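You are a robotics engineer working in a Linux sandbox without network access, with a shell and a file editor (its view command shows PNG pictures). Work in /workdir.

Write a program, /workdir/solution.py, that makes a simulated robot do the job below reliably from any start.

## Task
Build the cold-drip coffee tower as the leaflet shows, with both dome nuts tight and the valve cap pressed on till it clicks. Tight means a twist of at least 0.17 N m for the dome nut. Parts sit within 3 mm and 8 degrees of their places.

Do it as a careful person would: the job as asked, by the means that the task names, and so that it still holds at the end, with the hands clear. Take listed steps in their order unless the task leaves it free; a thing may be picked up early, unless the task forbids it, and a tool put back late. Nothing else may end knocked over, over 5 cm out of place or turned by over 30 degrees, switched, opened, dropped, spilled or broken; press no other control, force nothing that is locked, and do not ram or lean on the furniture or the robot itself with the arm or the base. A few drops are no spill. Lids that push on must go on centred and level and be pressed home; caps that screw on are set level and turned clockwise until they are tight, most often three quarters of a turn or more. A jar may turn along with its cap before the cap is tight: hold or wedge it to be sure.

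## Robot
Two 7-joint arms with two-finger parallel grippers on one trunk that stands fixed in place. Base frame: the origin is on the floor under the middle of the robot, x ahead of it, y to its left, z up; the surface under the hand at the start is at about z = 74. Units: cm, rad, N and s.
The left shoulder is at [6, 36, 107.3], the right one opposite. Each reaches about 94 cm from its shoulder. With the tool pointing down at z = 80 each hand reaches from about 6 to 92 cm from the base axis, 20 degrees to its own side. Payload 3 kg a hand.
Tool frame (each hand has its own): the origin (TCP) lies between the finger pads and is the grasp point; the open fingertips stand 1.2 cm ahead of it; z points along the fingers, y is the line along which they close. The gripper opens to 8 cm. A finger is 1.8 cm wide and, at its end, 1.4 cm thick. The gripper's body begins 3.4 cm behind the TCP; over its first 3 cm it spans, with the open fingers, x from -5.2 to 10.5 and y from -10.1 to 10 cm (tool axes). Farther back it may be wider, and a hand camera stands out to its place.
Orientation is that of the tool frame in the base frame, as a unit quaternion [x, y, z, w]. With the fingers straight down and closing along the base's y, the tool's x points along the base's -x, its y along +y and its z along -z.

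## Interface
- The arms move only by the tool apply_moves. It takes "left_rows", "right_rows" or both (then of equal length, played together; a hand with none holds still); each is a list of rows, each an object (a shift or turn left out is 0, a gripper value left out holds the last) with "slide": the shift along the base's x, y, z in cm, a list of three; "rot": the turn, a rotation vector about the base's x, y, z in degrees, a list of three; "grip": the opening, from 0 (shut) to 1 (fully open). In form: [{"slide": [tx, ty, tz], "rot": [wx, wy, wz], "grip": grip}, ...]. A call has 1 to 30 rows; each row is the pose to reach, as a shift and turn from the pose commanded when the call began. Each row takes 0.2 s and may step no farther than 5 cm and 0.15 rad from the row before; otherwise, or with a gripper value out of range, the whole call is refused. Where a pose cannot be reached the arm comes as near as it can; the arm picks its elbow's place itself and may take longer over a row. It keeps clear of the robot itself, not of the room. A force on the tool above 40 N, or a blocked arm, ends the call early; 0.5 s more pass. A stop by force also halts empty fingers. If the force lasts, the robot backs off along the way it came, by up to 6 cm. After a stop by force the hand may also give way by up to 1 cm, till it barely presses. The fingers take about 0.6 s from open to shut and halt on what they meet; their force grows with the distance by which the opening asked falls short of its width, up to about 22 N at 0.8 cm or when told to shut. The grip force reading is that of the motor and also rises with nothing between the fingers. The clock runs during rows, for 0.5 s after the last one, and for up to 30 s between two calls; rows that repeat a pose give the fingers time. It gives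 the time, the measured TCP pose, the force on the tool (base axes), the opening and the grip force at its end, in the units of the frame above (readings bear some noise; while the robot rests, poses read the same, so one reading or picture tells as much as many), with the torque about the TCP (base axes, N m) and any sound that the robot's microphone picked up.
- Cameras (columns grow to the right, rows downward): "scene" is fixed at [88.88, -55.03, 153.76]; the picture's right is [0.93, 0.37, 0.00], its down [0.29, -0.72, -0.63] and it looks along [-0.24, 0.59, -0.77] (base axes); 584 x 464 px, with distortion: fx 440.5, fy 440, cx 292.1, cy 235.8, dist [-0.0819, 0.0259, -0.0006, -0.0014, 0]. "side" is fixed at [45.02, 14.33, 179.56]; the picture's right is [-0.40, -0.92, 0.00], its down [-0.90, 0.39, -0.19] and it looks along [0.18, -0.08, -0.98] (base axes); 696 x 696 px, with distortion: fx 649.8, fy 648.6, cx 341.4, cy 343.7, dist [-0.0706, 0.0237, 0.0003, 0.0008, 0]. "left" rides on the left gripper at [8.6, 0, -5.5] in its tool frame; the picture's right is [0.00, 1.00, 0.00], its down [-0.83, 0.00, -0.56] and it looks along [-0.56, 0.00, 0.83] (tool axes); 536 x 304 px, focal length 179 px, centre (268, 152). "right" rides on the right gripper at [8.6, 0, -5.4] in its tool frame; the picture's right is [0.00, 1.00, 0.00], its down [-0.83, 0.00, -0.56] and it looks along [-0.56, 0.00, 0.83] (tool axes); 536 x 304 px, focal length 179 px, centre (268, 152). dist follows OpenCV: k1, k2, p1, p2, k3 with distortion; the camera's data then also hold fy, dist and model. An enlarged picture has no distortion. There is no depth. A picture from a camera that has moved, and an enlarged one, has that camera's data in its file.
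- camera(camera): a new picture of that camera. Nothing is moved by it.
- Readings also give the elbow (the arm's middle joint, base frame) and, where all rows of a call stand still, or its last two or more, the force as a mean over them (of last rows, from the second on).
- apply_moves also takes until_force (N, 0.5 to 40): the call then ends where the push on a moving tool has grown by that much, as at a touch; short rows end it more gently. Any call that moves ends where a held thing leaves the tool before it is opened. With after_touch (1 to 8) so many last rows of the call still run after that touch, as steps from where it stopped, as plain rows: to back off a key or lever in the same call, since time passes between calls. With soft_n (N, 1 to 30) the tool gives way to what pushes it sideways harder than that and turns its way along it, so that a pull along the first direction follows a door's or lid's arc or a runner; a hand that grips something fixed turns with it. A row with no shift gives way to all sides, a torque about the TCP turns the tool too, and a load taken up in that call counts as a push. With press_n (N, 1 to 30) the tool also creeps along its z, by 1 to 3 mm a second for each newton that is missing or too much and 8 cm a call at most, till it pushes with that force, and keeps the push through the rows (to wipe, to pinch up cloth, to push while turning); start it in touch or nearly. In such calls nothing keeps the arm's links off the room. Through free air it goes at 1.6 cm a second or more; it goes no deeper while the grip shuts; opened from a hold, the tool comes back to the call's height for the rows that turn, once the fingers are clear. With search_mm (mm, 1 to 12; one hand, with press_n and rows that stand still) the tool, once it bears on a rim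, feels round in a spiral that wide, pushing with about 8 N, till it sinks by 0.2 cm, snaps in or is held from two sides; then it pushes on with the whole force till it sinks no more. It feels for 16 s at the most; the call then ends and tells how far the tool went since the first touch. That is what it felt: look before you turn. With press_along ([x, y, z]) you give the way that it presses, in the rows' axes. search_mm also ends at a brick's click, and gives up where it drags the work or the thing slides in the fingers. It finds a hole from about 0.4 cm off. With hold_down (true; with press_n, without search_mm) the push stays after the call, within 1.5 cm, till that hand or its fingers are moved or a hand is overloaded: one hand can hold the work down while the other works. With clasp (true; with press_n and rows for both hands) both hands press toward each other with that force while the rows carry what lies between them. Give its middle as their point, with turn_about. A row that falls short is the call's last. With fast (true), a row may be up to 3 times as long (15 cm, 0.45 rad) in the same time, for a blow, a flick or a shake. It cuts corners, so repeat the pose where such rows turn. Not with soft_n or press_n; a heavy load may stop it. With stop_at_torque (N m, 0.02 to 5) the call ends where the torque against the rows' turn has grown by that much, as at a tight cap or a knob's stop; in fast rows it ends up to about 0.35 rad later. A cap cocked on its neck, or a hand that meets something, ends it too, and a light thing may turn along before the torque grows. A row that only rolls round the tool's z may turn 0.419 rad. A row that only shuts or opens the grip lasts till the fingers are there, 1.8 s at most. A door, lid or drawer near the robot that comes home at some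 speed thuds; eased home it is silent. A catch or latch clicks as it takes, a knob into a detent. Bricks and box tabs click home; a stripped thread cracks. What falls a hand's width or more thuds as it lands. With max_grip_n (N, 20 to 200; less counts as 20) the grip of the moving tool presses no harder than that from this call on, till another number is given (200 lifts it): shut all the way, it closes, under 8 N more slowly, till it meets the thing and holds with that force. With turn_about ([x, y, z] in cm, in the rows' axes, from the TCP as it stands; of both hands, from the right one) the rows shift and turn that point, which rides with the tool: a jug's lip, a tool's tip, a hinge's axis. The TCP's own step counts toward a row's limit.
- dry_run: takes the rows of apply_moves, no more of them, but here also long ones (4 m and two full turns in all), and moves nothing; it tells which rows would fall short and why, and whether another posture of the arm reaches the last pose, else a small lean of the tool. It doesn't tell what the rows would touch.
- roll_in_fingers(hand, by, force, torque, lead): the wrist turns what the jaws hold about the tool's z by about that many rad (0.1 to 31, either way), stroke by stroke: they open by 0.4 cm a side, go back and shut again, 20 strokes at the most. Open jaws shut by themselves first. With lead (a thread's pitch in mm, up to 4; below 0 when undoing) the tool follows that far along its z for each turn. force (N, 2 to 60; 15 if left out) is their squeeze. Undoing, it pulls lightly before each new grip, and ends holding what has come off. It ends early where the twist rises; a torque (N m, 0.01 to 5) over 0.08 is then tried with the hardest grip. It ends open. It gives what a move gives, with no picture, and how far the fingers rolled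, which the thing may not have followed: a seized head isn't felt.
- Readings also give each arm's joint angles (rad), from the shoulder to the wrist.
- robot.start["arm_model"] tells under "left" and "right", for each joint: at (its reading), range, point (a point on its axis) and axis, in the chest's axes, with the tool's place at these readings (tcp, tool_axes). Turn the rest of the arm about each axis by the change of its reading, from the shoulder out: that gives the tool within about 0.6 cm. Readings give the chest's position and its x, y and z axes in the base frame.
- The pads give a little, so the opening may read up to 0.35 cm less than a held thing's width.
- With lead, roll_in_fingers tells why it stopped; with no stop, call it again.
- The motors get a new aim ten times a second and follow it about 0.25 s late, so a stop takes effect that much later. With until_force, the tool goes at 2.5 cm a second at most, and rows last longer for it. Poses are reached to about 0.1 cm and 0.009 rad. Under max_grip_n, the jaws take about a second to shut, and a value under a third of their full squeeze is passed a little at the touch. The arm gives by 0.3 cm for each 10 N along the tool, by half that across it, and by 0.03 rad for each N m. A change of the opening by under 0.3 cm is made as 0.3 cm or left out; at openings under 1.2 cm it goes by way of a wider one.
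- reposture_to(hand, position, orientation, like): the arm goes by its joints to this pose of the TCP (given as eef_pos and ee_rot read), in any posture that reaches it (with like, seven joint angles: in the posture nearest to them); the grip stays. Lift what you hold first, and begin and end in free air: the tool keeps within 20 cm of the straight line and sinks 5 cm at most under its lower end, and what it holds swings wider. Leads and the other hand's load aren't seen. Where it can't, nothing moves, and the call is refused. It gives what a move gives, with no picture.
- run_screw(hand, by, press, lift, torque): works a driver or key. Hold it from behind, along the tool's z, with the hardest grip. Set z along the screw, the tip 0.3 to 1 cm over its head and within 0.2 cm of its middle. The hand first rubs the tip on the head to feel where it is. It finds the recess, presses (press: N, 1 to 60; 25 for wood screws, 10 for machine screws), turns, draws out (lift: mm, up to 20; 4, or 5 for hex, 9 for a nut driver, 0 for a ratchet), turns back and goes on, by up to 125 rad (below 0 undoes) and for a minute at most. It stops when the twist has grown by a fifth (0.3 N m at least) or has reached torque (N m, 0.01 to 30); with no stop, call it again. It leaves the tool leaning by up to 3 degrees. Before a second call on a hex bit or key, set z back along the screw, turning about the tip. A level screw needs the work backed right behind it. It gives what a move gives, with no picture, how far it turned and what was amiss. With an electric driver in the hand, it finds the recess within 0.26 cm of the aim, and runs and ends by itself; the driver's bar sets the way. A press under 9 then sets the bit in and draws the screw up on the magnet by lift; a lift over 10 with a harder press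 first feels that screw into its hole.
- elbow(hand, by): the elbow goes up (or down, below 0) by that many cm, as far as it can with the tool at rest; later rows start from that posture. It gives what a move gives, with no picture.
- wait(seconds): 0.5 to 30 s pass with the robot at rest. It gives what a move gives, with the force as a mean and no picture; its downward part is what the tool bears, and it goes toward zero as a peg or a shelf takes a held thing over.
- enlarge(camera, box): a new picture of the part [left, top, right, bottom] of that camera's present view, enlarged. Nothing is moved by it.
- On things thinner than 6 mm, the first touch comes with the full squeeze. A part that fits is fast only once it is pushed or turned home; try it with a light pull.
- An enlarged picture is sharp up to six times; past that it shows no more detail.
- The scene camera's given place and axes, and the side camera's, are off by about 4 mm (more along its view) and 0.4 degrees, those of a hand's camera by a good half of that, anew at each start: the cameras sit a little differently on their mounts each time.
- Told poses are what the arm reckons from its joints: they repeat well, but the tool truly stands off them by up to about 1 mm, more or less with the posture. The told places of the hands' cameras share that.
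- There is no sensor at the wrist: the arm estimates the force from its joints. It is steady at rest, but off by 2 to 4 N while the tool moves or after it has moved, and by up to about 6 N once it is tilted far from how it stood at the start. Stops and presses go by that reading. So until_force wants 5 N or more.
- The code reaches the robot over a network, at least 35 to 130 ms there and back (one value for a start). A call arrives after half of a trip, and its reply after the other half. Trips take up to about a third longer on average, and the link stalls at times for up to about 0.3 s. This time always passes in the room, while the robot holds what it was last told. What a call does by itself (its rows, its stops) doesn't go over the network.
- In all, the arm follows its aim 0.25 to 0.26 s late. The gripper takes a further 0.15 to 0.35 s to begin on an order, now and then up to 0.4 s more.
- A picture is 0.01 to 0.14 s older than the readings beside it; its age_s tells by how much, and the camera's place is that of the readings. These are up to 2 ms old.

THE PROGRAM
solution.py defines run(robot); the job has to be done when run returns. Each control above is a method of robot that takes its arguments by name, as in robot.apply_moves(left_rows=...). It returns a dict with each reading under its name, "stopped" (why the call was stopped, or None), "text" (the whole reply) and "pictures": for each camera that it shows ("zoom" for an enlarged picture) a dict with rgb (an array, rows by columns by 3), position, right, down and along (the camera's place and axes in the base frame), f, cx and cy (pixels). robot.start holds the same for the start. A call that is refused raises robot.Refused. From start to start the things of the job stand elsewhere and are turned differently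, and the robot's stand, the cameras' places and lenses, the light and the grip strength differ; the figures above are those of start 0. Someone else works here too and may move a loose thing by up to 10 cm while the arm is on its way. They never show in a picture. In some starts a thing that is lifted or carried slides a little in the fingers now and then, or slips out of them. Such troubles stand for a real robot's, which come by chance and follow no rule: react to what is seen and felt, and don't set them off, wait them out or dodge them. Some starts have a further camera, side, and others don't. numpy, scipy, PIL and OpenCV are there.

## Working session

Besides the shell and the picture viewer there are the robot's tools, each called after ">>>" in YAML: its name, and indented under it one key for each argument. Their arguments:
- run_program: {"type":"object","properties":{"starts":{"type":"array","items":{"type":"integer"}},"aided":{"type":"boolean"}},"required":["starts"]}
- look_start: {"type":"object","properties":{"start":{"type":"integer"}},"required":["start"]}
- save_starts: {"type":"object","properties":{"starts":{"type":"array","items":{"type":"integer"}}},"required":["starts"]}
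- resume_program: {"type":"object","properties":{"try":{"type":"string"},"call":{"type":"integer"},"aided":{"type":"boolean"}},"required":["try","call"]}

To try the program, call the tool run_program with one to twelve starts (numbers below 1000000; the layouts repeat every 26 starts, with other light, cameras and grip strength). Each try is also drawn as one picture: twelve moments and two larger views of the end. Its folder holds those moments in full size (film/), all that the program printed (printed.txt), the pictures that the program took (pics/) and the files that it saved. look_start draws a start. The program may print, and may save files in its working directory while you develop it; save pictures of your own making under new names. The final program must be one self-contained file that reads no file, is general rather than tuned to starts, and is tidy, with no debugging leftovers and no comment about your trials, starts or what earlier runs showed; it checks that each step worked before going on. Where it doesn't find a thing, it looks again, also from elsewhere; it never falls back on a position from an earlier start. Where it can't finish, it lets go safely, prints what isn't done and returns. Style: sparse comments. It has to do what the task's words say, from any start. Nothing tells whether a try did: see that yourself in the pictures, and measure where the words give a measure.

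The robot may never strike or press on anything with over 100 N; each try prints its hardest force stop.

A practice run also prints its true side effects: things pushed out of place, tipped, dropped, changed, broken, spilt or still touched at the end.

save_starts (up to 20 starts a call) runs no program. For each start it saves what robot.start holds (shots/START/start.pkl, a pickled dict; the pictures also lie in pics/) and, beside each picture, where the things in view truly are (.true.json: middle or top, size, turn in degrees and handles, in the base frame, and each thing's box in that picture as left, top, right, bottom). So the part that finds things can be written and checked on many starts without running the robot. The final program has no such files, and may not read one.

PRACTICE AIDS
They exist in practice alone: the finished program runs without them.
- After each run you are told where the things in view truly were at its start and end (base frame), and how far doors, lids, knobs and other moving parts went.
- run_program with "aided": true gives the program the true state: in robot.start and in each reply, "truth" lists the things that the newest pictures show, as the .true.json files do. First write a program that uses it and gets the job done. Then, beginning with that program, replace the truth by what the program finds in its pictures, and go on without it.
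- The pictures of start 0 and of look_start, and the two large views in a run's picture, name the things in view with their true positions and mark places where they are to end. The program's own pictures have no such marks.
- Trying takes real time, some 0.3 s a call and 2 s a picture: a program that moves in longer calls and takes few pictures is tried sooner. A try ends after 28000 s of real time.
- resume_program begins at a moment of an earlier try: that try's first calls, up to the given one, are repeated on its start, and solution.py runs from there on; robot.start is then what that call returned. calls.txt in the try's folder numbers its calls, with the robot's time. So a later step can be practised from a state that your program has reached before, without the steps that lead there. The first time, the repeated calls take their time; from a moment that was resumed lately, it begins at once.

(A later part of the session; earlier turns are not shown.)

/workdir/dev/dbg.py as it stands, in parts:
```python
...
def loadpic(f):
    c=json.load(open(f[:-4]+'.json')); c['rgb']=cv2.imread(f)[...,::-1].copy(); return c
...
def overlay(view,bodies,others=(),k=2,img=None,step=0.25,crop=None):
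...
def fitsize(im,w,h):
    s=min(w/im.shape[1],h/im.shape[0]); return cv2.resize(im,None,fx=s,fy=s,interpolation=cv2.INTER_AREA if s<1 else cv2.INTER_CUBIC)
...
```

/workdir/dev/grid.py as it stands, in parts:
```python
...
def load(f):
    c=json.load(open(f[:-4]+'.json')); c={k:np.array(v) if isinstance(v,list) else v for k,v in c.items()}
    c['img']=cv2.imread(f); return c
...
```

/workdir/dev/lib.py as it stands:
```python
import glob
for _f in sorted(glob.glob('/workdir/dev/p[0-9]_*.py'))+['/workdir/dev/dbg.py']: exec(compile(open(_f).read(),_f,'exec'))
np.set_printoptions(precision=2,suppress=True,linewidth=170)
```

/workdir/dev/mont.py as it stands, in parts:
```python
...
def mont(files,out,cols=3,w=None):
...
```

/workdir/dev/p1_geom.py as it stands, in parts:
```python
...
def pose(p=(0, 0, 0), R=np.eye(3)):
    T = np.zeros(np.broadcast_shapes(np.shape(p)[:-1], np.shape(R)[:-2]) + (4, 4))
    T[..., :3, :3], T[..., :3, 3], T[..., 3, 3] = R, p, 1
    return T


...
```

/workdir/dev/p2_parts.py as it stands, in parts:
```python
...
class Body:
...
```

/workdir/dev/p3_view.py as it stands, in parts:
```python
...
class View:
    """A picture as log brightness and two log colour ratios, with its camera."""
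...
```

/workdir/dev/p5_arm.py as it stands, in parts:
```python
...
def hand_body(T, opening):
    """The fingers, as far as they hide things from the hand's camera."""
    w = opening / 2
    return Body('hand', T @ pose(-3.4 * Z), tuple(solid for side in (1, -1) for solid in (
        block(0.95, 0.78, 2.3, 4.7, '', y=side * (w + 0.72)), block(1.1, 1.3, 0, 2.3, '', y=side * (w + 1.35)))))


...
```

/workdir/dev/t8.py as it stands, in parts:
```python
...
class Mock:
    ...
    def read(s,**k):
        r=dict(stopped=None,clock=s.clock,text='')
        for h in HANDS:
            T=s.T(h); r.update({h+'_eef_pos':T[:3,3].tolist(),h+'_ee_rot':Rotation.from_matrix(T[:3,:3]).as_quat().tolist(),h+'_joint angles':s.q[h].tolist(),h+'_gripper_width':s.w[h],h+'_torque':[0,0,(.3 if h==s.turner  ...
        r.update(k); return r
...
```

>>> run_program:
  starts: [2,0]
  aided: true

```text
start 2: the program ran to its end; ended at 590 s after 426 calls; force stops 0; side effects: dt nut0 is still touched; picture: runs/018_start2/film.png
truly, at the start (base frame, cm): tower base middle [68.0, -3.4, 76.1], turned 8.0 degrees; lower post middle [74.7, -19.5, 81.8], turned -97.0 degrees; upper post middle [73.6, -28.6, 81.1], turned -97.0 degrees; tower shelf middle [48.9, -28.2, 76.0], turned -76.0 degrees; lower post middle [74.1, -24.0, 81.8], turned -97.0 degrees; upper post middle [73.0, -33.1, 81.1], turned -97.0 degrees; tower shelf middle [59.5, -27.3, 76.0], turned -82.0 degrees; coffee flask middle [58.9, 21.9, 77.9], turned -152.0 degrees; flask funnel middle [56.7, 9.0, 74.8], turned -153.0 degrees; brew glass middle [71.0, 36.0, 78.2], turned -16.0 degrees; water tank middle [44.1, 16.4, 78.8], turned 52.0 degrees; filter disc middle [42.5, -13.3, 76.2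], turned -153.0 degrees; drip sieve middle [49.9, 26.3, 74.7], turned 80.0 degrees; valve needle middle [72.3, -37.8, 79.8], turned -97.0 degrees; tank lid middle [46.2, 0.5, 74.8], turned -66.0 degrees; dome nut middle [53.4, -13.0, 74.9], turned 112.0 degrees
truly, at the end (base frame, cm): tower base middle [68.0, -3.4, 76.1], turned 8.0 degrees; lower post middle [74.7, -2.5, 83.6], turned -83.0 degrees; upper post middle [74.7, -2.4, 95.1], turned -83.0 degrees; tower shelf middle [67.9, -3.4, 99.6], turned 8.0 degrees; lower post middle [61.2, -4.3, 83.6], turned -82.0 degrees; upper post middle [61.2, -4.3, 95.1], turned -83.0 degrees; tower shelf middle [68.0, -3.3, 88.4], turned 8.0 degrees; coffee flask middle [68.0, -3.4, 80.2], turned -174.0 degrees; flask funnel middle [68.0, -3.4, 84.1], turned -160.0 degrees; brew glass middle [68.0, -3.3, 90.6], turned -55.0 degrees; water tank middle [44.1, 16.4, 78.8], turned 52.0 degrees; filter disc middle [67.9, -3.3, 91.7], turned -118.0 degrees; drip sieve middle [68.1, -3.3, 94.9], turned 43.0 degrees; valve needle middle [72.3, -37.8, 79.8], turned -97.0 degrees; tank lid middle [46.2, 0.5, 74.8], turned -66.0 degrees; dome nut middle [74.5, -2.3, 104.5], turned 106.0 degrees
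575s]     held nut shares [63, 55, 53, 31, 26, 21, 35, 33, 35] slid(tool) [-0.01  0.    0.01] swung [ 0.01  0.82 -0.  ] w 2.43 ERR [ 0.06  0.03 -0.03] tilt 0.6/5
[416 575s]     track upper post share 0.56 moved [ 0.07 -0.11  0.  ] turn [0.81 0.49 0.51] ERR [-0.05 -0.01 -0.06] tilt 0.2/0 yaw 1.4
[418 576s]     held nut shares [67, 51, 44, 18, 12, 46, 23, 24, 28] slid(tool) [-0.01  0.   -0.01] swung [ 0.    0.73 -0.  ] w 2.43 ERR [0.12 0.03 0.02] tilt 0.9/6
[418 576s]     track upper post share 0.58 moved [-0.05  0.1  -0.  ] turn [-0.48 -0.08  0.  ] ERR [-0.1   0.09 -0.06] tilt 0.4/0 yaw 1.4
[422 580s]     feel 8 met True left [0.02 0.06 1.6 ] F [0.4, -1.4, -0.6]
Trying again: the nut does not go into its seat
  File "solution.py", line 1615, in _
    return old(self, step)
  File "solution.py", line 1484, in do_step
    end = self.insert(hand, step, way.end)
  File "solution.py", line 1384, in insert
    raise Trouble(f'the {STEPS[step][0]} does not go into its seat')

Traceback (most recent call last):
  File "solution.py", line 1518, in build
    self.do_step(len(self.tower) - 1)
    ~~~~~~~~~~~~^^^^^^^^^^^^^^^^^^^^^
  File "solution.py", line 1547, in <lambda>
    new = lambda *a, **k: f(old, *a, **k)
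                          ~^^^^^^^^^^^^^^
  File "solution.py", line 1615, in _
    return old(self, step)
  File "solution.py", line 1484, in do_step
    end = self.insert(hand, step, way.end)
  File "solution.py", line 1384, in insert
    raise Trouble(f'the {STEPS[step][0]} does not go into its seat')
<run_path>.Trouble: the nut does not go into its seat

During handling of the above exception, another exception occurred:

Traceback (most recent call last):
  File "solution.py", line 1644, in _
    try: old(robot)
         ~~~^^^^^^^
  File "solution.py", line 1531, in run
    Builder(robot).build()
    ~~~~~~~~~~~~~~~~~~~~^^
  File "solution.py", line 1522, in build
    self.let_go()
    ~~~~~~~~~~~^^
  File "solution.py", line 1547, in <lambda>
    new = lambda *a, **k: f(old, *a, **k)
                          ~^^^^^^^^^^^^^^
  File "solution.py", line 1628, in _
    print(''.join(_tb.format_tb(_sys.exc_info()[2])[-3:])[-700:] if _sys.exc_info()[2] else ''); return old(self)
                                                                                                        ~~~^^^^^^
  File "solution.py", line 1504, in let_go
    raise NotImplementedError
NotImplementedError









































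[426 590s] END tower 11 real 422

start 0: the program ran to its end; ended at 984 s after 592 calls; force stops 0; side effects: dt nut0 is still touched; picture: runs/018_start0/film.png
truly, at the start (base frame, cm): tower base middle [70.5, -0.6, 76.1], turned 21.0 degrees; lower post middle [77.8, -12.9, 81.8], turned -91.0 degrees; upper post middle [77.6, -22.1, 81.1], turned -91.0 degrees; tower shelf middle [57.0, -25.2, 76.0], turned -97.0 degrees; lower post middle [77.7, -17.5, 81.8], turned -91.0 degrees; upper post middle [77.5, -26.7, 81.1], turned -91.0 degrees; tower shelf middle [65.9, -26.3, 76.0], turned -97.0 degrees; coffee flask middle [47.3, 14.9, 77.9], turned 23.0 degrees; flask funnel middle [57.4, 24.4, 74.8], turned 174.0 degrees; brew glass middle [89.7, 31.2, 78.2], turned 161.0 degrees; water tank middle [60.9, 38.9, 78.8], turned 109.0 degrees; filter disc middle [53.1, -8.9, 76.2], turned -58.0 degrees; drip sieve middle [69.2, 12.7, 74.7], turned 142.0 degrees; valve needle middle [77.4, -31.4, 79.8], turned -91.0 degrees; tank lid middle [76.4, 40.6, 74.8], turned 73.0 degrees; dome nut middle [45.7, 6.3, 74.9], turned -2.0 degrees
truly, at the end (base frame, cm): tower base middle [70.5, -0.6, 76.1], turned 21.0 degrees; lower post middle [76.7, 1.9, 83.7], turned 20.0 degrees; upper post middle [76.7, 1.8, 95.1], turned 18.0 degrees; tower shelf middle [70.4, -0.6, 88.4], turned -159.0 degrees; lower post middle [64.1, -3.0, 83.7], turned -69.0 degrees; upper post middle [64.0, -2.8, 95.1], turned -69.0 degrees; tower shelf middle [70.3, -0.4, 99.7], turned -162.0 degrees; coffee flask middle [70.5, -0.6, 80.2], turned 14.0 degrees; flask funnel middle [70.4, -0.6, 84.1], turned 151.0 degrees; brew glass middle [70.3, -0.6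, 90.6], turned 121.0 degrees; water tank middle [60.9, 38.9, 78.8], turned 109.0 degrees; filter disc middle [70.3, -0.6, 91.8], turned -36.0 degrees; drip sieve middle [70.4, -0.6, 95.0], turned 133.0 degrees; valve needle middle [77.4, -31.4, 79.8], turned -90.0 degrees; tank lid middle [76.4, 40.6, 74.8], turned 73.0 degrees; dome nut middle [76.7, 1.8, 101.1], turned -23.0 degrees
 -0.1] Tz 0.14 helper F [-1.2, -2.7, -3.6] Tz 0.03
[566 938s]     stroke True z 101.75 w 2.45 F [1.5, -3.5, -2.0] Tz 0.04 helper F [-1.0, -2.0, -3.0] Tz 0.06
[567 939s]     stroke False z 101.77 w 2.45 F [-1.2, -3.5, -0.5] Tz 0.24 helper F [1.6, -4.3, -3.6] Tz -0.02
[574 950s]     stroke True z 101.77 w 2.45 F [2.9, -2.7, -0.4] Tz 0.04 helper F [-1.8, -3.1, -2.7] Tz 0.02
[575 952s]     stroke False z 101.78 w 2.45 F [1.0, -1.2, 1.2] Tz 0.04 helper F [-0.5, -2.8, -3.3] Tz -0.11
[582 966s]     stroke False z 101.82 w 2.45 F [2.5, -2.5, 0.2] Tz 0.0 helper F [-0.7, -3.6, -1.9] Tz -0.11
[583 967s]     stroke False z 101.83 w 2.38 F [2.6, -1.9, 0.2] Tz 0.07 helper F [-0.5, -3.4, -2.8] Tz -0.23
Trying again: the nut does not get tight
  File "solution.py", line 1615, in _
    return old(self, step)
  File "solution.py", line 1486, in do_step
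    self.tighten(hand, end)
    ~~~~~~~~~~~~^^^^^^^^^^^
  File "solution.py", line 1441, in tighten
    raise Trouble('the nut does not get tight')

Traceback (most recent call last):
  File "solution.py", line 1518, in build
    self.do_step(len(self.tower) - 1)
    ~~~~~~~~~~~~^^^^^^^^^^^^^^^^^^^^^
  File "solution.py", line 1547, in <lambda>
    new = lambda *a, **k: f(old, *a, **k)
                          ~^^^^^^^^^^^^^^
  File "solution.py", line 1615, in _
    return old(self, step)
  File "solution.py", line 1486, in do_step
    self.tighten(hand, end)
    ~~~~~~~~~~~~^^^^^^^^^^^
  File "solution.py", line 1441, in tighten
    raise Trouble('the nut does not get tight')
<run_path>.Trouble: the nut does not get tight

During handling of the above exception, another exception occurred:

Traceback (most recent call last):
  File "solution.py", line 1644, in _
    try: old(robot)
         ~~~^^^^^^^
  File "solution.py", line 1531, in run
    Builder(robot).build()
    ~~~~~~~~~~~~~~~~~~~~^^
  File "solution.py", line 1522, in build
    self.let_go()
    ~~~~~~~~~~~^^
  File "solution.py", line 1547, in <lambda>
    new = lambda *a, **k: f(old, *a, **k)
                          ~^^^^^^^^^^^^^^
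  File "solution.py", line 1628, in _
    print(''.join(_tb.format_tb(_sys.exc_info()[2])[-3:])[-700:] if _sys.exc_info()[2] else ''); return old(self)
                                                                                                        ~~~^^^^^^
  File "solution.py", line 1504, in let_go
    raise NotImplementedError
NotImplementedError









































[592 984s] END tower 11 real 1185
```

```bash
cd /workdir; grep -v '^$' runs/018_start2/printed.txt | grep -v search | cut -c1-170 | sed -n '1,44p'; echo ...; grep -v '^$' runs/018_start2/printed.txt | cut -c1-170 | sed -n '/STEP 11/,/Trying/p'
```

```text
[62 70s] calibrated n 10 q 0.59 [-0.16  0.08  0.17] [-0.24 -0.04 -0.04] [67.91 -3.32 76.14]
[75 97s] calibrated n 10 q 0.56 [-0.32 -0.02 -0.31] [ 0.05 -0.01 -0.34] [67.96 -3.4  76.1 ]
[75 97s] awkward []
[75 97s] STEP 0 flask real 110
[75 97s]   pick flask [58.82 21.96 78.17] tilt 0 left cost 0.3 lean 0/0 hold [0. 0. 5.] to [67.93 -3.36 76.25]
[77 126s]     refit flask merit 1.19 share 0.56 moved [ 0.07  0.07 -0.09] ERR [-0.01  0.13  0.18] tilt 0.0/0
[81 131s]     feel 10 met False left [-0.04  0.04 -0.02] F [-0.6, -0.5, 0.8]
[86 136s]     held flask shares [45, 45, 38, 28, 23, 31, 11, 9, 16] slid(tool) [-0.03 -0.06  0.02] swung [ 0.13  0.21 -0.  ] w 5.62 ERR [-0.04  0.14  0.14] tilt 0.3/0
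[88 139s]     track_base base share 0.46 moved [0.02 0.14 0.  ] turn [ 0.    0.   -0.02] ERR [-0.05  0.18 -0.  ] tilt 0.0/0 yaw -0.4
[89 139s]     held flask shares [40, 40, 22, 24, 18, 27, 11, 8, 13] slid(tool) [ 0.03 -0.04 -0.02] swung [0.06 0.47 0.  ] w 5.62 ERR [0.01 0.16 0.15] tilt 0.6/0
[89 139s]     track base share 0.51 moved [-0.01  0.01  0.  ] turn [ 0.    0.   -0.01] ERR [-0.06  0.19 -0.  ] tilt 0.0/0 yaw -0.4
[91 140s]     held flask shares [43, 17, 31, 25, 19, 30, 21, 19, 15] slid(tool) [ 0.01  0.01 -0.03] swung [-0.12  0.04  0.01] w 5.62 ERR [0.01 0.19 0.21] tilt 0.2/1
[91 140s]     track base share 0.49 moved [ 0.   -0.04 -0.  ] turn [0.   0.   0.03] ERR [-0.06  0.15 -0.  ] tilt 0.0/0 yaw -0.4
[95 145s]     feel 8 met True left [0.09 0.   0.75] F [-0.5, 0.4, 0.0]
[98 148s]     verify flask share 0.50 moved [ 0.04 -0.01  0.2 ] turn [0.07 0.14 0.  ] ERR [-0.03  0.14  0.15] tilt 0.2/0
[99 153s] STEP 1 funnel real 132
[99 153s]   pick funnel [56.66  9.07 74.84] tilt 0 left cost 1.1 lean 0/0 hold [0.  0.  1.6] to [67.94 -3.25 83.25]
[101 160s]     refit funnel merit 1.53 share 0.88 moved [0.09 0.09 0.1 ] ERR [0.05 0.16 0.14] tilt 0.0/0
[105 165s]     feel 10 met False left [-0.06 -0.   -0.02] F [0.1, 1.3, 2.1]
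[111 170s]     held funnel shares [78, 69, 74, 78, 21, 34, 6, 8, 4] slid(tool) [-0.   -0.04 -0.06] swung [ 0.2  -0.58 -0.01] w 5.13 ERR [0.03 0.11 0.17] tilt 0.6/1
[114 173s]     track_base base share 0.57 moved [ 0.07 -0.05 -0.  ] turn [0.  0.  0.1] ERR [ 0.   0.1 -0. ] tilt 0.0/0 yaw -0.3
[115 173s]     held funnel shares [79, 76, 38, 79, 12, 45, 12, 18, 10] slid(tool) [-0.01 -0.01 -0.01] swung [ 0.17  0.08 -0.  ] w 5.13 ERR [0.05 0.11 0.08] tilt 0.2/1
[115 173s]     track flask share 0.38 moved [-0.1   0.07  0.  ] turn [0.  0.3 0. ] ERR [-0.06  0.16 -0.05] tilt 0.4/0
[117 175s]     held funnel shares [77, 74, 34, 77, 12, 39, 14, 16, 16] slid(tool) [0.01 0.02 0.04] swung [-0.1  -0.27  0.  ] w 5.13 ERR [0.08 0.1  0.09] tilt 0.4/0
[117 175s]     track flask share 0.37 moved [ 0.01 -0.04 -0.  ] turn [ 0.04 -0.05 -0.  ] ERR [-0.05  0.12 -0.05] tilt 0.4/0
[121 179s]     feel 8 met True left [ 0.02 -0.02  0.69] F [-0.3, 0.1, 2.0]
[124 182s]     verify funnel share 0.72 moved [0.02 0.02 0.17] turn [-0.38  0.62 -0.  ] ERR [-0.01  0.14  0.12] tilt 0.7/0
[127 191s] STEP 2 lower post real 150
[127 191s]   pick lower post [ 74.78 -19.54  81.63] tilt 0 right cost 0.4 lean 0/0 hold [ 0.   0.  10.6] to [74.74 -2.39 76.75]
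[129 195s]     refit lower post merit 0.85 share 0.79 moved [-0.    0.18 -0.04] ERR [ 0.07  0.14 -0.22] tilt 0.0/0 yaw -0.6
[133 200s]     feel 10 met False left [ 0.01  0.08 -0.  ] F [1.0, -1.6, -0.4]
[139 205s]     held lower post shares [68, 54, 68, 63, 57, 56, 58, 47, 53] slid(tool) [-0.02  0.02 -0.03] swung [-0.11 -1.24  0.05] w 1.98 ERR [ 0.02  0.15 -0.26] tilt 1.
[141 207s]     track_base base share 0.57 moved [-0.01 -0.04  0.  ] turn [ 0.   0.  -0.1] ERR [-0.01  0.07 -0.  ] tilt 0.0/0 yaw -0.4
[142 207s]     held lower post shares [63, 48, 64, 66, 48, 52, 66, 42, 45] slid(tool) [-0.05  0.05  0.57] swung [-0.01 -0.68  0.05] w 1.98 ERR [-0.08  0.25 -0.83] tilt 1.
[142 207s]     track base share 0.62 moved [-0.01 -0.04 -0.  ] turn [ 0.    0.   -0.03] ERR [-0.02  0.03 -0.  ] tilt 0.0/0 yaw -0.4
[144 208s]     held lower post shares [69, 50, 61, 68, 55, 56, 63, 55, 57] slid(tool) [-0.02  0.03 -0.13] swung [0.   0.9  0.06] w 1.98 ERR [-0.05  0.23 -0.59] tilt 1.0/2
[144 208s]     track base share 0.61 moved [-0.03 -0.03 -0.  ] turn [ 0.    0.   -0.08] ERR [-0.05 -0.   -0.  ] tilt 0.0/0 yaw -0.5
[147 212s]     feel 8 met True left [-0.07  0.13  1.08] F [1.2, 1.0, -2.7]
[149 214s]     held lower post shares [71, 48, 61, 69, 41, 50, 52, 41, 45] slid(tool) [-0.03 -0.03 -0.02] swung [ 0.09 -0.81 -0.03] w 1.98 ERR [-0.04  0.26 -0.62] tilt 0.
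[149 214s]     track base share 0.64 moved [ 0.04  0.   -0.  ] turn [0.   0.   0.08] ERR [-0.02  0.   -0.  ] tilt 0.0/0 yaw -0.4
[151 215s]     held lower post shares [70, 52, 60, 68, 54, 49, 66, 55, 43] slid(tool) [-0.02 -0.   -0.02] swung [-0.08  0.27  0.05] w 1.98 ERR [-0.02  0.2  -0.65] tilt 0.
[151 215s]     track base share 0.59 moved [ 0.01  0.04 -0.  ] turn [ 0.  0. -0.] ERR [-0.01  0.04 -0.  ] tilt 0.0/0 yaw -0.4
[155 219s]     feel 8 met True left [0.05 0.1  1.23] F [1.2, -0.6, 0.4]
[157 221s]     held lower post shares [72, 44, 63, 70, 42, 51, 66, 45, 47] slid(tool) [-0.02 -0.    0.01] swung [-0.04 -0.41  0.06] w 1.98 ERR [ 0.01  0.24 -0.66] tilt 0.
...
[374 526s] STEP 11 nut real 341
[374 526s]   pick nut [ 53.31 -12.94  74.73] tilt 0 right cost 4.3 lean 0/0 hold [0.   0.   1.65] to [ 74.62  -2.45 100.15]
[376 530s]     refit nut merit 1.41 share 0.57 moved [ 0.06  0.05 -0.05] ERR [-0.02  0.11 -0.21] tilt 0.0/0
[380 536s]     feel 10 met False left [ 0.06  0.02 -0.03] F [0.0, -1.8, -1.4]
[386 541s]     held nut shares [54, 68, 48, 18, 16, 15, 13, 13, 12] slid(tool) [-0.01  0.   -0.22] swung [-0.03  7.81  0.  ] w 2.43 ERR [ 0.06  0.01 -0.03] tilt 7.8/0
[389 549s]     track upper post share 0.71 moved [-0.07  0.02 -0.  ] turn [-0.23 -0.11  1.04] ERR [-0.09  0.03 -0.05] tilt 0.3/0 yaw 0.7
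[393 554s]     feel 10 met False left [ 0.08 -0.   -0.01] F [-0.6, 3.3, -0.4]
[399 562s]     track_base base share 0.58 moved [ 0.13 -0.04  0.  ] turn [ 0.   0.  -0.1] ERR [ 0.01  0.01 -0.  ] tilt 0.0/0 yaw -0.5
[400 562s]     held nut shares [65, 60, 53, 21, 29, 54, 20, 18, 13] slid(tool) [-0.01  0.   -0.02] swung [-0.01  1.09  0.  ] w 2.43 ERR [ 0.03  0.06 -0.01] tilt 1.3/8
[400 562s]     track upper post share 0.51 moved [-0.11  0.12 -0.  ] turn [-0.54 -0.28 -1.07] ERR [ 0.05  0.02 -0.05] tilt 0.6/0 yaw -0.5
[402 564s]     held nut shares [66, 58, 51, 15, 24, 51, 23, 26, 17] slid(tool) [-0.01  0.   -0.01] swung [-0.01  0.81  0.  ] w 2.43 ERR [-0.   -0.02 -0.  ] tilt 0.8/9
[402 564s]     track upper post share 0.53 moved [-0.05  0.1  -0.  ] turn [-0.45 -0.42  0.97] ERR [-0.01  0.12 -0.06] tilt 1.2/0 yaw 0.4
[406 567s]     feel 8 met True left [-0.03  0.    1.65] F [1.0, -0.9, -0.9]
[408 569s]     held nut shares [65, 52, 43, 20, 28, 26, 33, 38, 27] slid(tool) [-0.01  0.    0.02] swung [-0.01  0.68  0.  ] w 2.43 ERR [0.06 0.07 0.03] tilt 0.6/7
[408 569s]     track upper post share 0.56 moved [ 0.03 -0.13  0.  ] turn [ 0.86  0.38 -0.28] ERR [ 0.02 -0.01 -0.06] tilt 0.3/0 yaw 0.1
[410 570s]     held nut shares [69, 57, 56, 20, 20, 55, 26, 26, 23] slid(tool) [-0.01  0.   -0.01] swung [-0.    0.88 -0.  ] w 2.43 ERR [ 0.03 -0.03  0.03] tilt 0.9/8
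[410 570s]     track upper post share 0.59 moved [-0.04  0.11 -0.  ] turn [-0.51 -0.26  0.8 ] ERR [-0.02  0.11 -0.06] tilt 0.9/0 yaw 0.9
[414 574s]     feel 8 met True left [0.06 0.03 1.62] F [0.3, -0.9, -1.4]
[416 575s]     held nut shares [63, 55, 53, 31, 26, 21, 35, 33, 35] slid(tool) [-0.01  0.    0.01] swung [ 0.01  0.82 -0.  ] w 2.43 ERR [ 0.06  0.03 -0.03] tilt 0.6/5
[416 575s]     track upper post share 0.56 moved [ 0.07 -0.11  0.  ] turn [0.81 0.49 0.51] ERR [-0.05 -0.01 -0.06] tilt 0.2/0 yaw 1.4
[418 576s]     held nut shares [67, 51, 44, 18, 12, 46, 23, 24, 28] slid(tool) [-0.01  0.   -0.01] swung [ 0.    0.73 -0.  ] w 2.43 ERR [0.12 0.03 0.02] tilt 0.9/6
[418 576s]     track upper post share 0.58 moved [-0.05  0.1  -0.  ] turn [-0.48 -0.08  0.  ] ERR [-0.1   0.09 -0.06] tilt 0.4/0 yaw 1.4
[422 580s]     feel 8 met True left [0.02 0.06 1.6 ] F [0.4, -1.4, -0.6]
Trying again: the nut does not go into its seat
```

```bash
cd /workdir; grep -v '^$' runs/018_start0/printed.txt | cut -c1-150 | sed -n '/STEP 11/,/Trying/p'; cat v/t8.txt | cut -c1-700
```

```text
[369 521s] STEP 11 nut real 347
[369 521s]   pick nut [45.72  6.33 74.91] tilt 0 right cost 7.0 lean 10/9 hold [0.   0.   1.65] to [76.81  1.8  99.91]
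[371 527s]     refit nut merit 1.14 share 0.21 moved [-0.18 -0.08 -0.04] ERR [-0.16 -0.05 -0.03] tilt 0.0/0
[373 531s]     feel 10 met False left [0.02 0.04 0.02] F [1.9, -2.6, 0.4]
[379 536s]     held nut shares [41, 48, 45, 22, 17, 25, 19, 23, 22] slid(tool) [-0.01 -0.    0.01] swung [-0.02  8.79  0.01] w 2.38 ERR [-0.34 -0.08 -
[382 545s]     track upper post share 0.60 moved [ 0.05 -0.02  0.  ] turn [-0.06  0.28 -0.74] ERR [ 0.09 -0.05 -0.29] tilt 0.0/0 yaw -1.1
[386 550s]     feel 10 met False left [0.01 0.02 0.03] F [-1.0, -2.5, -3.2]
[391 558s]     held nut shares [37, 35, 50, 20, 16, 27, 19, 17, 23] slid(tool) [-0.02  0.   -0.04] swung [-0.   -7.45  0.  ] w 2.38 ERR [-0.18 -0.07  
[391 558s]     track upper post share 0.35 moved [ 0.    0.02 -0.  ] turn [-0.2  -0.02  0.12] ERR [ 0.01  0.02 -0.29] tilt 0.2/0 yaw 0.4
[393 559s]     held nut shares [62, 43, 59, 63, 41, 60, 24, 23, 26] slid(tool) [0.04 0.   0.19] swung [-0.01 -0.32  0.  ] w 2.38 ERR [-0.13 -0.06 -0.1
[393 559s]     track upper post share 0.42 moved [-0.02 -0.01 -0.  ] turn [-0.07 -0.17  0.86] ERR [-0.01  0.01 -0.29] tilt 0.3/0 yaw 1.2
[397 563s]     feel 8 met True left [-0.03  0.02  1.19] F [1.8, -2.0, 0.0]
[397 563s]     free turn -1 60
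[397 563s]     free turn 1 75
[398 566s]     stroke False z 102.46 w 2.38 F [1.2, -1.9, -1.5] Tz -0.05 helper F [-1.0, -2.4, -3.1] Tz -0.04
[402 578s]     stroke False z 102.38 w 2.38 F [4.4, 0.0, 0.1] Tz -0.09 helper F [-4.4, -2.9, -3.8] Tz -0.04
[406 589s]     stroke False z 102.35 w 2.38 F [5.3, -1.1, 0.7] Tz -0.1 helper F [-4.2, -3.6, -2.6] Tz 0.03
[410 600s]     stroke False z 102.33 w 2.38 F [3.0, -2.5, 0.9] Tz -0.13 helper F [-2.4, -2.0, -2.3] Tz 0.06
[414 610s]     stroke False z 102.25 w 2.38 F [4.5, -1.2, -0.1] Tz 0.05 helper F [-3.4, -4.8, -3.1] Tz 0.16
[418 622s]     stroke False z 102.23 w 2.38 F [4.1, 0.1, -0.4] Tz -0.06 helper F [-3.6, -2.4, -2.2] Tz -0.06
[422 635s]     stroke False z 102.21 w 2.38 F [4.9, -1.4, -0.1] Tz -0.05 helper F [-3.7, -3.0, -4.4] Tz -0.13
[426 646s]     stroke False z 102.15 w 2.38 F [5.9, -1.2, -0.3] Tz -0.13 helper F [-2.2, -4.0, -1.8] Tz -0.11
[430 656s]     stroke False z 102.13 w 2.38 F [4.0, -0.9, 0.1] Tz -0.02 helper F [-4.5, -3.2, -4.3] Tz 0.08
[434 670s]     stroke False z 102.06 w 2.38 F [4.4, -1.8, 0.7] Tz -0.1 helper F [-2.6, -4.8, -1.6] Tz 0.07
[438 681s]     stroke False z 102.03 w 2.38 F [5.7, -1.4, -0.1] Tz -0.02 helper F [-4.1, -2.8, 0.6] Tz -0.01
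[442 691s]     stroke False z 102.05 w 2.38 F [5.3, -1.1, 0.3] Tz -0.16 helper F [-3.7, -4.9, -4.2] Tz -0.01
[446 702s]     stroke False z 102.02 w 2.38 F [3.6, -1.1, -0.8] Tz -0.09 helper F [-3.0, -3.6, -3.3] Tz 0.1
[450 713s]     stroke False z 102.02 w 2.38 F [3.3, -2.5, 3.0] Tz -0.01 helper F [-2.6, -3.0, -4.1] Tz -0.05
[454 723s]     stroke False z 101.94 w 2.38 F [4.0, -0.9, 0.3] Tz -0.03 helper F [-4.8, -3.9, -2.3] Tz 0.2
[458 734s]     stroke False z 101.88 w 2.38 F [4.2, -2.4, -0.5] Tz -0.07 helper F [-3.1, -5.4, -2.6] Tz 0.11
[462 745s]     stroke False z 101.83 w 2.38 F [5.6, -3.2, 0.8] Tz 0.1 helper F [-4.2, -2.8, -1.8] Tz 0.0
[466 756s]     stroke False z 101.80 w 2.38 F [3.7, -1.4, 0.4] Tz -0.03 helper F [-3.8, -2.6, -3.1] Tz 0.0
[470 767s]     stroke False z 101.79 w 2.41 F [2.1, -1.7, -1.2] Tz -0.24 helper F [-1.0, -3.9, -3.0] Tz 0.05
[474 779s]     stroke False z 101.78 w 2.41 F [2.0, -2.4, -1.4] Tz -0.06 helper F [-2.2, -3.8, -4.1] Tz 0.08
[478 787s]     stroke True z 101.78 w 2.38 F [1.9, -2.9, -1.0] Tz 0.02 helper F [-2.0, -2.5, -4.4] Tz 0.03
[479 788s]     stroke False z 101.75 w 2.45 F [3.4, -2.1, -0.7] Tz 0.22 helper F [-0.7, -2.1, -2.4] Tz -0.07
[486 796s]     stroke True z 101.83 w 2.41 F [2.3, -1.1, -0.3] Tz 0.2 helper F [-0.3, -4.1, -3.7] Tz -0.09
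[487 797s]     stroke False z 101.80 w 2.45 F [-0.4, -2.2, 0.6] Tz 0.18 helper F [0.6, -3.4, -2.8] Tz -0.16
[494 810s]     stroke False z 101.75 w 2.41 F [3.5, -2.0, -0.9] Tz -0.04 helper F [0.0, -2.2, -3.1] Tz -0.05
[495 811s]     stroke False z 101.76 w 2.45 F [3.5, -2.1, -1.0] Tz 0.16 helper F [-0.5, -3.8, -2.8] Tz -0.18
[502 822s]     stroke True z 101.79 w 2.41 F [0.1, -3.5, 0.9] Tz 0.13 helper F [-0.8, -2.0, -2.6] Tz 0.05
[503 823s]     stroke False z 101.75 w 2.45 F [2.7, -2.3, 0.3] Tz 0.1 helper F [-1.5, -2.2, -1.0] Tz -0.18
[510 836s]     stroke False z 101.80 w 2.45 F [1.3, -0.5, 0.0] Tz 0.01 helper F [-1.1, -5.9, -3.1] Tz 0.1
[511 837s]     stroke False z 101.80 w 2.41 F [2.8, -2.7, -1.1] Tz 0.24 helper F [-2.4, -5.2, -3.9] Tz 0.05
[518 851s]     stroke False z 101.74 w 2.45 F [-0.2, -2.0, 1.3] Tz 0.04 helper F [-0.4, -4.1, -3.4] Tz 0.09
[519 853s]     stroke False z 101.75 w 2.41 F [5.1, -0.9, -0.1] Tz 0.14 helper F [-3.1, -3.4, -2.3] Tz -0.03
[526 867s]     stroke False z 101.81 w 2.45 F [0.5, -3.6, 1.5] Tz 0.02 helper F [-1.0, -3.1, -2.3] Tz -0.07
[527 869s]     stroke False z 101.81 w 2.41 F [4.3, 0.8, 1.4] Tz 0.04 helper F [-2.4, -4.6, -2.1] Tz -0.19
[534 885s]     stroke False z 101.76 w 2.45 F [3.2, -1.9, -0.3] Tz -0.11 helper F [-1.5, -4.1, -2.6] Tz 0.06
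[535 886s]     stroke False z 101.79 w 2.41 F [4.4, -1.1, -0.3] Tz 0.11 helper F [-2.8, -3.9, -3.5] Tz -0.18
[542 901s]     stroke False z 101.82 w 2.45 F [2.3, -1.6, 0.2] Tz -0.07 helper F [-0.4, -3.8, -2.4] Tz 0.0
[543 903s]     stroke False z 101.83 w 2.41 F [3.7, 0.7, 2.7] Tz 0.14 helper F [-0.4, -4.3, -4.3] Tz -0.27
[550 914s]     stroke True z 101.74 w 2.41 F [0.9, -2.6, -1.1] Tz 0.0 helper F [-1.3, -2.6, -2.1] Tz 0.07
[551 915s]     stroke False z 101.75 w 2.45 F [1.8, -1.8, -1.3] Tz 0.05 helper F [-1.3, -3.9, -2.8] Tz -0.01
[558 926s]     stroke True z 101.76 w 2.41 F [2.1, -2.7, -1.1] Tz 0.18 helper F [-2.1, -2.9, -3.5] Tz 0.08
[559 928s]     stroke False z 101.74 w 2.45 F [2.3, -2.0, -0.1] Tz 0.14 helper F [-1.2, -2.7, -3.6] Tz 0.03
[566 938s]     stroke True z 101.75 w 2.45 F [1.5, -3.5, -2.0] Tz 0.04 helper F [-1.0, -2.0, -3.0] Tz 0.06
[567 939s]     stroke False z 101.77 w 2.45 F [-1.2, -3.5, -0.5] Tz 0.24 helper F [1.6, -4.3, -3.6] Tz -0.02
[574 950s]     stroke True z 101.77 w 2.45 F [2.9, -2.7, -0.4] Tz 0.04 helper F [-1.8, -3.1, -2.7] Tz 0.02
[575 952s]     stroke False z 101.78 w 2.45 F [1.0, -1.2, 1.2] Tz 0.04 helper F [-0.5, -2.8, -3.3] Tz -0.11
[582 966s]     stroke False z 101.82 w 2.45 F [2.5, -2.5, 0.2] Tz 0.0 helper F [-0.7, -3.6, -1.9] Tz -0.11
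[583 967s]     stroke False z 101.83 w 2.38 F [2.6, -1.9, 0.2] Tz 0.07 helper F [-0.5, -3.4, -2.8] Tz -0.23
Trying again: the nut does not get tight
0 tower 17 sim 967 real 23 nut r c7.1 lean 20/19 | t35 | t110 | nut l c3.4 lean 0/0 | t170 | t35
Trying again: the left camera could not be calibrated
1 tower 0 sim 35 real 0 e "/workdir/dev/p9_build.py", line 293, in build
    self.survey()
    ~~~~~~~~~~~^^
  File "/workdir/dev/p8_world.py", line 104, in survey
    self.calibrate(hand, self.tower[0], by_hand[hand])
    ~~~~~~~~~~~~~~^^^^^^^^^^^^^^^^^^^^^^^^^^^^^^^^^^^^
  File "/workdir/dev/p8_world.py", line 71, in calibrate
    raise Trouble(f'the {hand} camera could not be calibrated')
Trouble: the left camera could not be calibrated

2 tower 17 sim 950 real 48 nut r c3.9 lean 0/0 | t65 | t170 | nut r c4.6 lean 0/0 | t170 | t30
3 tower 17 sim 977 real 35 nut r c4.3 lean 10/10 | t170 | t150 | nut r c5.9 lean 10/10 | t5 | t95 | cap l c7.1 lean 30/30
Trying again: no clear way
4 tower 13 sim 863 real 35 nut r c3.6 lean 0/0 | t20 | t170 | nut r c5.5 lean 0/0 | t60 | t50 |  + HOVER))
    ~~~~~~~~~~~^^^^^^^^^^^^^^^^^^^^^^^^^^^^^^^^
  File "/workdir/dev/p8_world.py", line 37, in travel
    for T in rig.arms[hand].route(rig.joints(hand), rig.tool(hand), goal, self.scene(hand), balls):
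             ~~~~~~~~~~~~~~~~~~~~^^^^^^^^^^^^^^^^^^^^^^^^^^^^^^^^^^^^^^^^^^^^^^^^^^^^^^^^^^^^^^^^^
  File "/workdir/dev/p5_arm.py", line 127, in route
    raise Trouble('no clear way')
Trouble: no clear way

Trying again: no clear way
5 tower 13 sim 830 real 25 nut r c3.7 lean 0/0 | t50 | t170 | nut l c6.3 lean 10/10 | t170 | t30 |  + HOVER))
    ~~~~~~~~~~~^^^^^^^^^^^^^^^^^^^^^^^^^^^^^^^^
  File "/workdir/dev/p8_world.py", line 37, in travel
    for T in rig.arms[hand].route(rig.joints(hand), rig.tool(hand), goal, self.scene(hand), balls):
             ~~~~~~~~~~~~~~~~~~~~^^^^^^^^^^^^^^^^^^^^^^^^^^^^^^^^^^^^^^^^^^^^^^^^^^^^^^^^^^^^^^^^^
  File "/workdir/dev/p5_arm.py", line 127, in route
    raise Trouble('no clear way')
Trouble: no clear way

6 tower 17 sim 1066 real 31 nut r c3.8 lean 10/10 STAGE | tank l c7.2 lean 21/50 STAGE | nut l c5.6 lean 10/10 | t70 | t40 | nut l c5.8 lean 10/10 | t85 | t25
7 tower 17 sim 986 real 22 tank l c5.7 lean 30/30 STAGE | nut r c3.8 lean 0/0 | t170 | t55 | nut r c4.9 lean 0/0 | t15 | t105
Trying again: the left camera could not be calibrated
8 tower 0 sim 31 real 0 e "/workdir/dev/p9_build.py", line 293, in build
    self.survey()
    ~~~~~~~~~~~^^
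  File "/workdir/dev/p8_world.py", line 104, in survey
    self.calibrate(hand, self.tower[0], by_hand[hand])
    ~~~~~~~~~~~~~~^^^^^^^^^^^^^^^^^^^^^^^^^^^^^^^^^^^^
  File "/workdir/dev/p8_world.py", line 71, in calibrate
    raise Trouble(f'the {hand} camera could not be calibrated')
Trouble: the left camera could not be calibrated

9 tower 17 sim 956 real 22 nut r c3.3 lean 0/0 | t65 | t170 | nut r c5.3 lean 0/0 | t105 | t15
Trying again: no clear way
10 tower 13 sim 816 real 22 nut r c3.3 lean 0/0 | t135 | t170 | nut l c3.4 lean 0/0 | t120 | t170 | elf.travel(hand, arm.home)
    ~~~~~~~~~~~^^^^^^^^^^^^^^^^
  File "/workdir/dev/p8_world.py", line 37, in travel
    for T in rig.arms[hand].route(rig.joints(hand), rig.tool(hand), goal, self.scene(hand), balls):
             ~~~~~~~~~~~~~~~~~~~~^^^^^^^^^^^^^^^^^^^^^^^^^^^^^^^^^^^^^^^^^^^^^^^^^^^^^^^^^^^^^^^^^
  File "/workdir/dev/p5_arm.py", line 127, in route
    raise Trouble('no clear way')
Trouble: no clear way

Trying again: no way is found to bring the nut to its place
11 tower 11 sim 406 real 67 Traceback (most recent call last):
  File "/workdir/dev/p9_build.py", line 296, in build
    self.do_step(len(self.tower) - 1)
    ~~~~~~~~~~~~^^^^^^^^^^^^^^^^^^^^^
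  File "/workdir/dev/p9_build.py", line 248, in do_step
    raise Trouble(f'no way is found to bring the {kind} to its place')
Trouble: no way is found to bring the nut to its place

12 tower 17 sim 1020 real 54 sieve l c3.0 lean 10/10 STAGE | tank l c7.0 lean 14/50 STAGE | nut r c4.3 lean 0/0 | t170 | t20 | nut l c3.4 lean 0/0 | t170 | t95
13 tower 17 sim 1004 real 22 sieve r c1.7 lean 0/0 STAGE | cap r c1.9 lean 0/0 STAGE | nut r c3.0 lean 0/0 | t170 | t45 | nut r c5.0 lean 0/0 | t90 | t30
14 tower 17 sim 1005 real 22 cap r c3.2 lean 10/10 STAGE | nut r c2.5 lean 0/0 | t170 | t25 | nut r c5.0 lean 0/0 | t75 | t45
Trying again: no clear way
15 tower 12 sim 609 real 17 nut r c4.0 lean 0/0 | t40 | t105 | elf.travel(hand, arm.home)
    ~~~~~~~~~~~^^^^^^^^^^^^^^^^
  File "/workdir/dev/p8_world.py", line 37, in travel
    for T in rig.arms[hand].route(rig.joints(hand), rig.tool(hand), goal, self.scene(hand), balls):
             ~~~~~~~~~~~~~~~~~~~~^^^^^^^^^^^^^^^^^^^^^^^^^^^^^^^^^^^^^^^^^^^^^^^^^^^^^^^^^^^^^^^^^
  File "/workdir/dev/p5_arm.py", line 127, in route
    raise Trouble('no clear way')
Trouble: no clear way

Trying again: no clear way
16 tower 7 sim 311 real 18 glass l c5.3 lean 14/51 STAGE | sieve r c7.3 lean 30/30 |  + HOVER))
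    ~~~~~~~~~~~^^^^^^^^^^^^^^^^^^^^^^^^^^^^^^^^
  File "/workdir/dev/p8_world.py", line 37, in travel
    for T in rig.arms[hand].route(rig.joints(hand), rig.tool(hand), goal, self.scene(hand), balls):
             ~~~~~~~~~~~~~~~~~~~~^^^^^^^^^^^^^^^^^^^^^^^^^^^^^^^^^^^^^^^^^^^^^^^^^^^^^^^^^^^^^^^^^
  File "/workdir/dev/p5_arm.py", line 127, in route
    raise Trouble('no clear way')
Trouble: no clear way

Trying again: the right camera could not be calibrated
17 tower 0 sim 63 real 1  "/workdir/dev/p9_build.py", line 293, in build
    self.survey()
    ~~~~~~~~~~~^^
  File "/workdir/dev/p8_world.py", line 104, in survey
    self.calibrate(hand, self.tower[0], by_hand[hand])
    ~~~~~~~~~~~~~~^^^^^^^^^^^^^^^^^^^^^^^^^^^^^^^^^^^^
  File "/workdir/dev/p8_world.py", line 71, in calibrate
    raise Trouble(f'the {hand} camera could not be calibrated')
Trouble: the right camera could not be calibrated

Trying again: no clear way
18 tower 7 sim 313 real 14 cap r c2.5 lean 10/10 STAGE | sieve r c7.5 lean 30/30 |  + HOVER))
    ~~~~~~~~~~~^^^^^^^^^^^^^^^^^^^^^^^^^^^^^^^^
  File "/workdir/dev/p8_world.py", line 37, in travel
    for T in rig.arms[hand].route(rig.joints(hand), rig.tool(hand), goal, self.scene(hand), balls):
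             ~~~~~~~~~~~~~~~~~~~~^^^^^^^^^^^^^^^^^^^^^^^^^^^^^^^^^^^^^^^^^^^^^^^^^^^^^^^^^^^^^^^^^
  File "/workdir/dev/p5_arm.py", line 127, in route
    raise Trouble('no clear way')
Trouble: no clear way

Trying again: no way is found to bring the cap to its place
19 tower 16 sim 1003 real 26 glass l c5.4 lean 21/51 STAGE | lid l c7.5 lean 30/30 STAGE | nut r c4.6 lean 10/10 | t105 | t60 | nut r c4.8 lean 0/0 | t60 | t45 | Traceback (most recent call last):
  File "/workdir/dev/p9_build.py", line 296, in build
    self.do_step(len(self.tower) - 1)
    ~~~~~~~~~~~~^^^^^^^^^^^^^^^^^^^^^
  File "/workdir/dev/p9_build.py", line 248, in do_step
    raise Trouble(f'no way is found to bring the {kind} to its place')
Trouble: no way is found to bring the cap to its place
```

```bash
cd /workdir; cat >> dev/dbg.py <<'E'
def load_log(run): return pickle.load(open('/workdir/runs/%s/log.pkl'%run,'rb'))
def view_of(run,f):
    v=View(loadpic('/workdir/runs/%s/pics/%03d_zoom.png'%(run,f['no'])),f['mount']); v.no=f['no']
    v.screens=[hand_body(T@pose(3.4*Z),2*(y-.72)) for T,y in f['screens']]; return v
def show_fits(run,F,k=1,cols=3,crop=None,which='after',raw=False,size=None):
    ims=[]
    for f in F:
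        v=view_of(f.get('run',run),f); im=overlay(v,[Body(f['kind'],f[which])],[Body(a,T) for a,T in f['others']],k=k,crop=crop,step=(100 if raw else .25) )
        if size: im=fitsize(im,*size)
        cv2.putText(im,'%d %s %s %d'%(f['no'],f['by'][:9],f['kind'],100*f['share']),(3,14),0,.45,(255,255,255),1,cv2.LINE_AA); ims.append(im)
    mont(ims,'/workdir/v/a.png',cols)
def best_fits(L):
    o={}
    for f in L['fits']:
        key=(f['no'],f['kind'],f['by'],tuple(np.round(f['after'][:2,3]/4)) if f['by']=='track' else 0)
        if key not in o or f['by']=='refit' or (f['by']=='track_held' and f['share']>o[key]['share']+.08): o[key]=f
    return list(o.values())
E
cat dev/mont.py; cat > dev/tmp.py <<'E'
exec(open('/workdir/dev/lib.py').read())
run='018_start2'; F=best_fits(load_log(run))
show_fits(run,[f for f in F if f['no'] in (77,91,98,129,144,376,402,408) and f['kind']!='base'][:9],cols=3)
E
python3 dev/tmp.py
```

```text
import sys,glob,cv2,numpy as np,os
def mont(files,out,cols=3,w=None):
    ims=[]
    for f in files:
        im=cv2.imread(f) if isinstance(f,str) else f
        if w: im=cv2.resize(im,(w,int(im.shape[0]*w/im.shape[1])),interpolation=cv2.INTER_AREA)
        if isinstance(f,str): cv2.putText(im,os.path.basename(f)[:-4][:40],(3,14),0,0.5,(0,255,255),1)
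        ims.append(im)
    H=max(i.shape[0] for i in ims); W=max(i.shape[1] for i in ims)
    rows=(len(ims)+cols-1)//cols
    o=np.zeros((rows*H,cols*W,3),np.uint8)
    for k,i in enumerate(ims): o[k//cols*H:k//cols*H+i.shape[0],k%cols*W:k%cols*W+i.shape[1]]=i
    cv2.imwrite(out,o)
if __name__=='__main__':
    out=sys.argv[1]; cols=int(sys.argv[2]); w=int(sys.argv[3])
    mont(sys.argv[4:],out,cols,w or None)Traceback (most recent call last):
  File "/workdir/dev/tmp.py", line 3, in <module>
    show_fits(run,[f for f in F if f['no'] in (77,91,98,129,144,376,402,408) and f['kind']!='base'][:9],cols=3)
    ~~~~~~~~~^^^^^^^^^^^^^^^^^^^^^^^^^^^^^^^^^^^^^^^^^^^^^^^^^^^^^^^^^^^^^^^^^^^^^^^^^^^^^^^^^^^^^^^^^^^^^^^^^^
  File "/workdir/dev/dbg.py", line 82, in show_fits
    v=view_of(f.get('run',run),f); im=overlay(v,[Body(f['kind'],f[which])],[Body(a,T) for a,T in f['others']],k=k,crop=crop,step=(100 if raw else .25) )
  File "/workdir/dev/dbg.py", line 77, in view_of
    v=View(loadpic('/workdir/runs/%s/pics/%03d_zoom.png'%(run,f['no'])),f['mount']); v.no=f['no']
           ~~~~~~~^^^^^^^^^^^^^^^^^^^^^^^^^^^^^^^^^^^^^^^^^^^^^^^^^^^^^
  File "/workdir/dev/dbg.py", line 17, in loadpic
    c=json.load(open(f[:-4]+'.json')); c['rgb']=cv2.imread(f)[...,::-1].copy(); return c
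                ~~~~^^^^^^^^^^^^^^^^
FileNotFoundError: [Errno 2] No such file or directory: '/workdir/runs/018_start2/pics/091_zoom.json'
```

```bash
cd /workdir; ls runs/018_start2 ; ls runs/018_start2/pics | grep png | tr '\n' ' '; du -sh runs/018_start2
```

```text
calls.txt
film
film.png
log.pkl
pics
printed.txt
solution.py
000_left.png 000_right.png 000_scene.png 000_side.png 001_left.png 002_right.png 005_left.png 006_zoom.png 007_zoom.png 008_zoom.png 009_zoom.png 010_right.png 011_zoom.png 012_zoom.png 013_zoom.png 014_zoom.png 017_left.png 018_zoom.png 019_zoom.png 020_zoom.png 021_zoom.png 022_right.png 023_zoom.png 024_zoom.png 025_zoom.png 026_zoom.png 028_left.png 029_zoom.png 030_zoom.png 031_zoom.png 032_zoom.png 033_right.png 034_zoom.png 035_zoom.png 036_zoom.png 037_zoom.png 040_left.png 041_zoom.png 042_zoom.png 043_zoom.png 044_zoom.png 045_right.png 046_zoom.png 047_zoom.png 048_zoom.png 049_zoom.png 055_zoom.png 057_zoom.png 060_zoom.png 062_zoom.png 065_zoom.png 067_zoom.png 072_zoom.png 074_zoom.png 077_zoom.png 079_zoom.png 082_zoom.png 084_zoom.png 089_zoom.png 099_zoom.png 101_zoom.png 102_zoom.png 105_zoom.png 113_zoom.png 117_zoom.png 128_zoom.png 131_zoom.png 132_zoom.png 134_zoom.png 142_zoom.png 148_zoom.png 159_zoom.png 161_zoom.png 162_zoom.png 164_zoom.png 170_zoom.png 172_zoom.png 178_zoom.png 180_zoom.png 188_zoom.png 192_zoom.png 202_zoom.png 206_zoom.png 207_zoom.png 209_zoom.png 216_zoom.png 220_zoom.png 221_zoom.png 225_zoom.png 235_zoom.png 239_zoom.png 240_zoom.png 242_zoom.png 249_zoom.png 253_zoom.png 263_zoom.png 267_zoom.png 268_zoom.png 270_zoom.png 277_zoom.png 281_zoom.png 288_zoom.png 291_zoom.png 292_zoom.png 294_zoom.png 302_zoom.png 306_zoom.png 315_zoom.png 318_zoom.png 319_zoom.png 321_zoom.png 328_zoom.png 332_zoom.png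 339_zoom.png 342_zoom.png 343_zoom.png 345_zoom.png 351_zoom.png 355_zoom.png 365_zoom.png 368_zoom.png 370_zoom.png 372_zoom.png 378_zoom.png 381_zoom.png 382_zoom.png 386_zoom.png 395_zoom.png 398_zoom.png 399_zoom.png 401_zoom.png 409_zoom.png 413_zoom.png 423_zoom.png 427_zoom.png 437_zoom.png 438_zoom.png 440_zoom.png 446_zoom.png 448_zoom.png 454_zoom.png 456_zoom.png 34M	runs/018_start2
```

```bash
cd /workdir; python3 - <<'E'
p='/workdir/dev/dbg.py'; s=open(p).read()
s=s.replace("""    v=View(loadpic('/workdir/runs/%s/pics/%03d_zoom.png'%(run,f['no'])),f['mount'])""","""    v=View(loadpic(zoom_file(run,f['no'])),f['mount'])""")
s+='''@cache
def zoom_files(run):
    nos=[int(l.split()[0]) for l in open('/workdir/runs/%s/calls.txt'%run) if 'enlarge' in l]
    fs=sorted(glob.glob('/workdir/runs/%s/pics/*_zoom.png'%run),key=lambda f:int(os.path.basename(f).split('_')[0]))
    return dict(zip(nos[::-1],fs[::-1]))
def zoom_file(run,no): return zoom_files(run)[no]
'''
open(p,'w').write(s)
E
grep -c enlarge runs/018_start2/calls.txt; ls runs/018_start2/pics/*zoom.png | wc -l; python3 dev/tmp.py
```

```text
128
128
```

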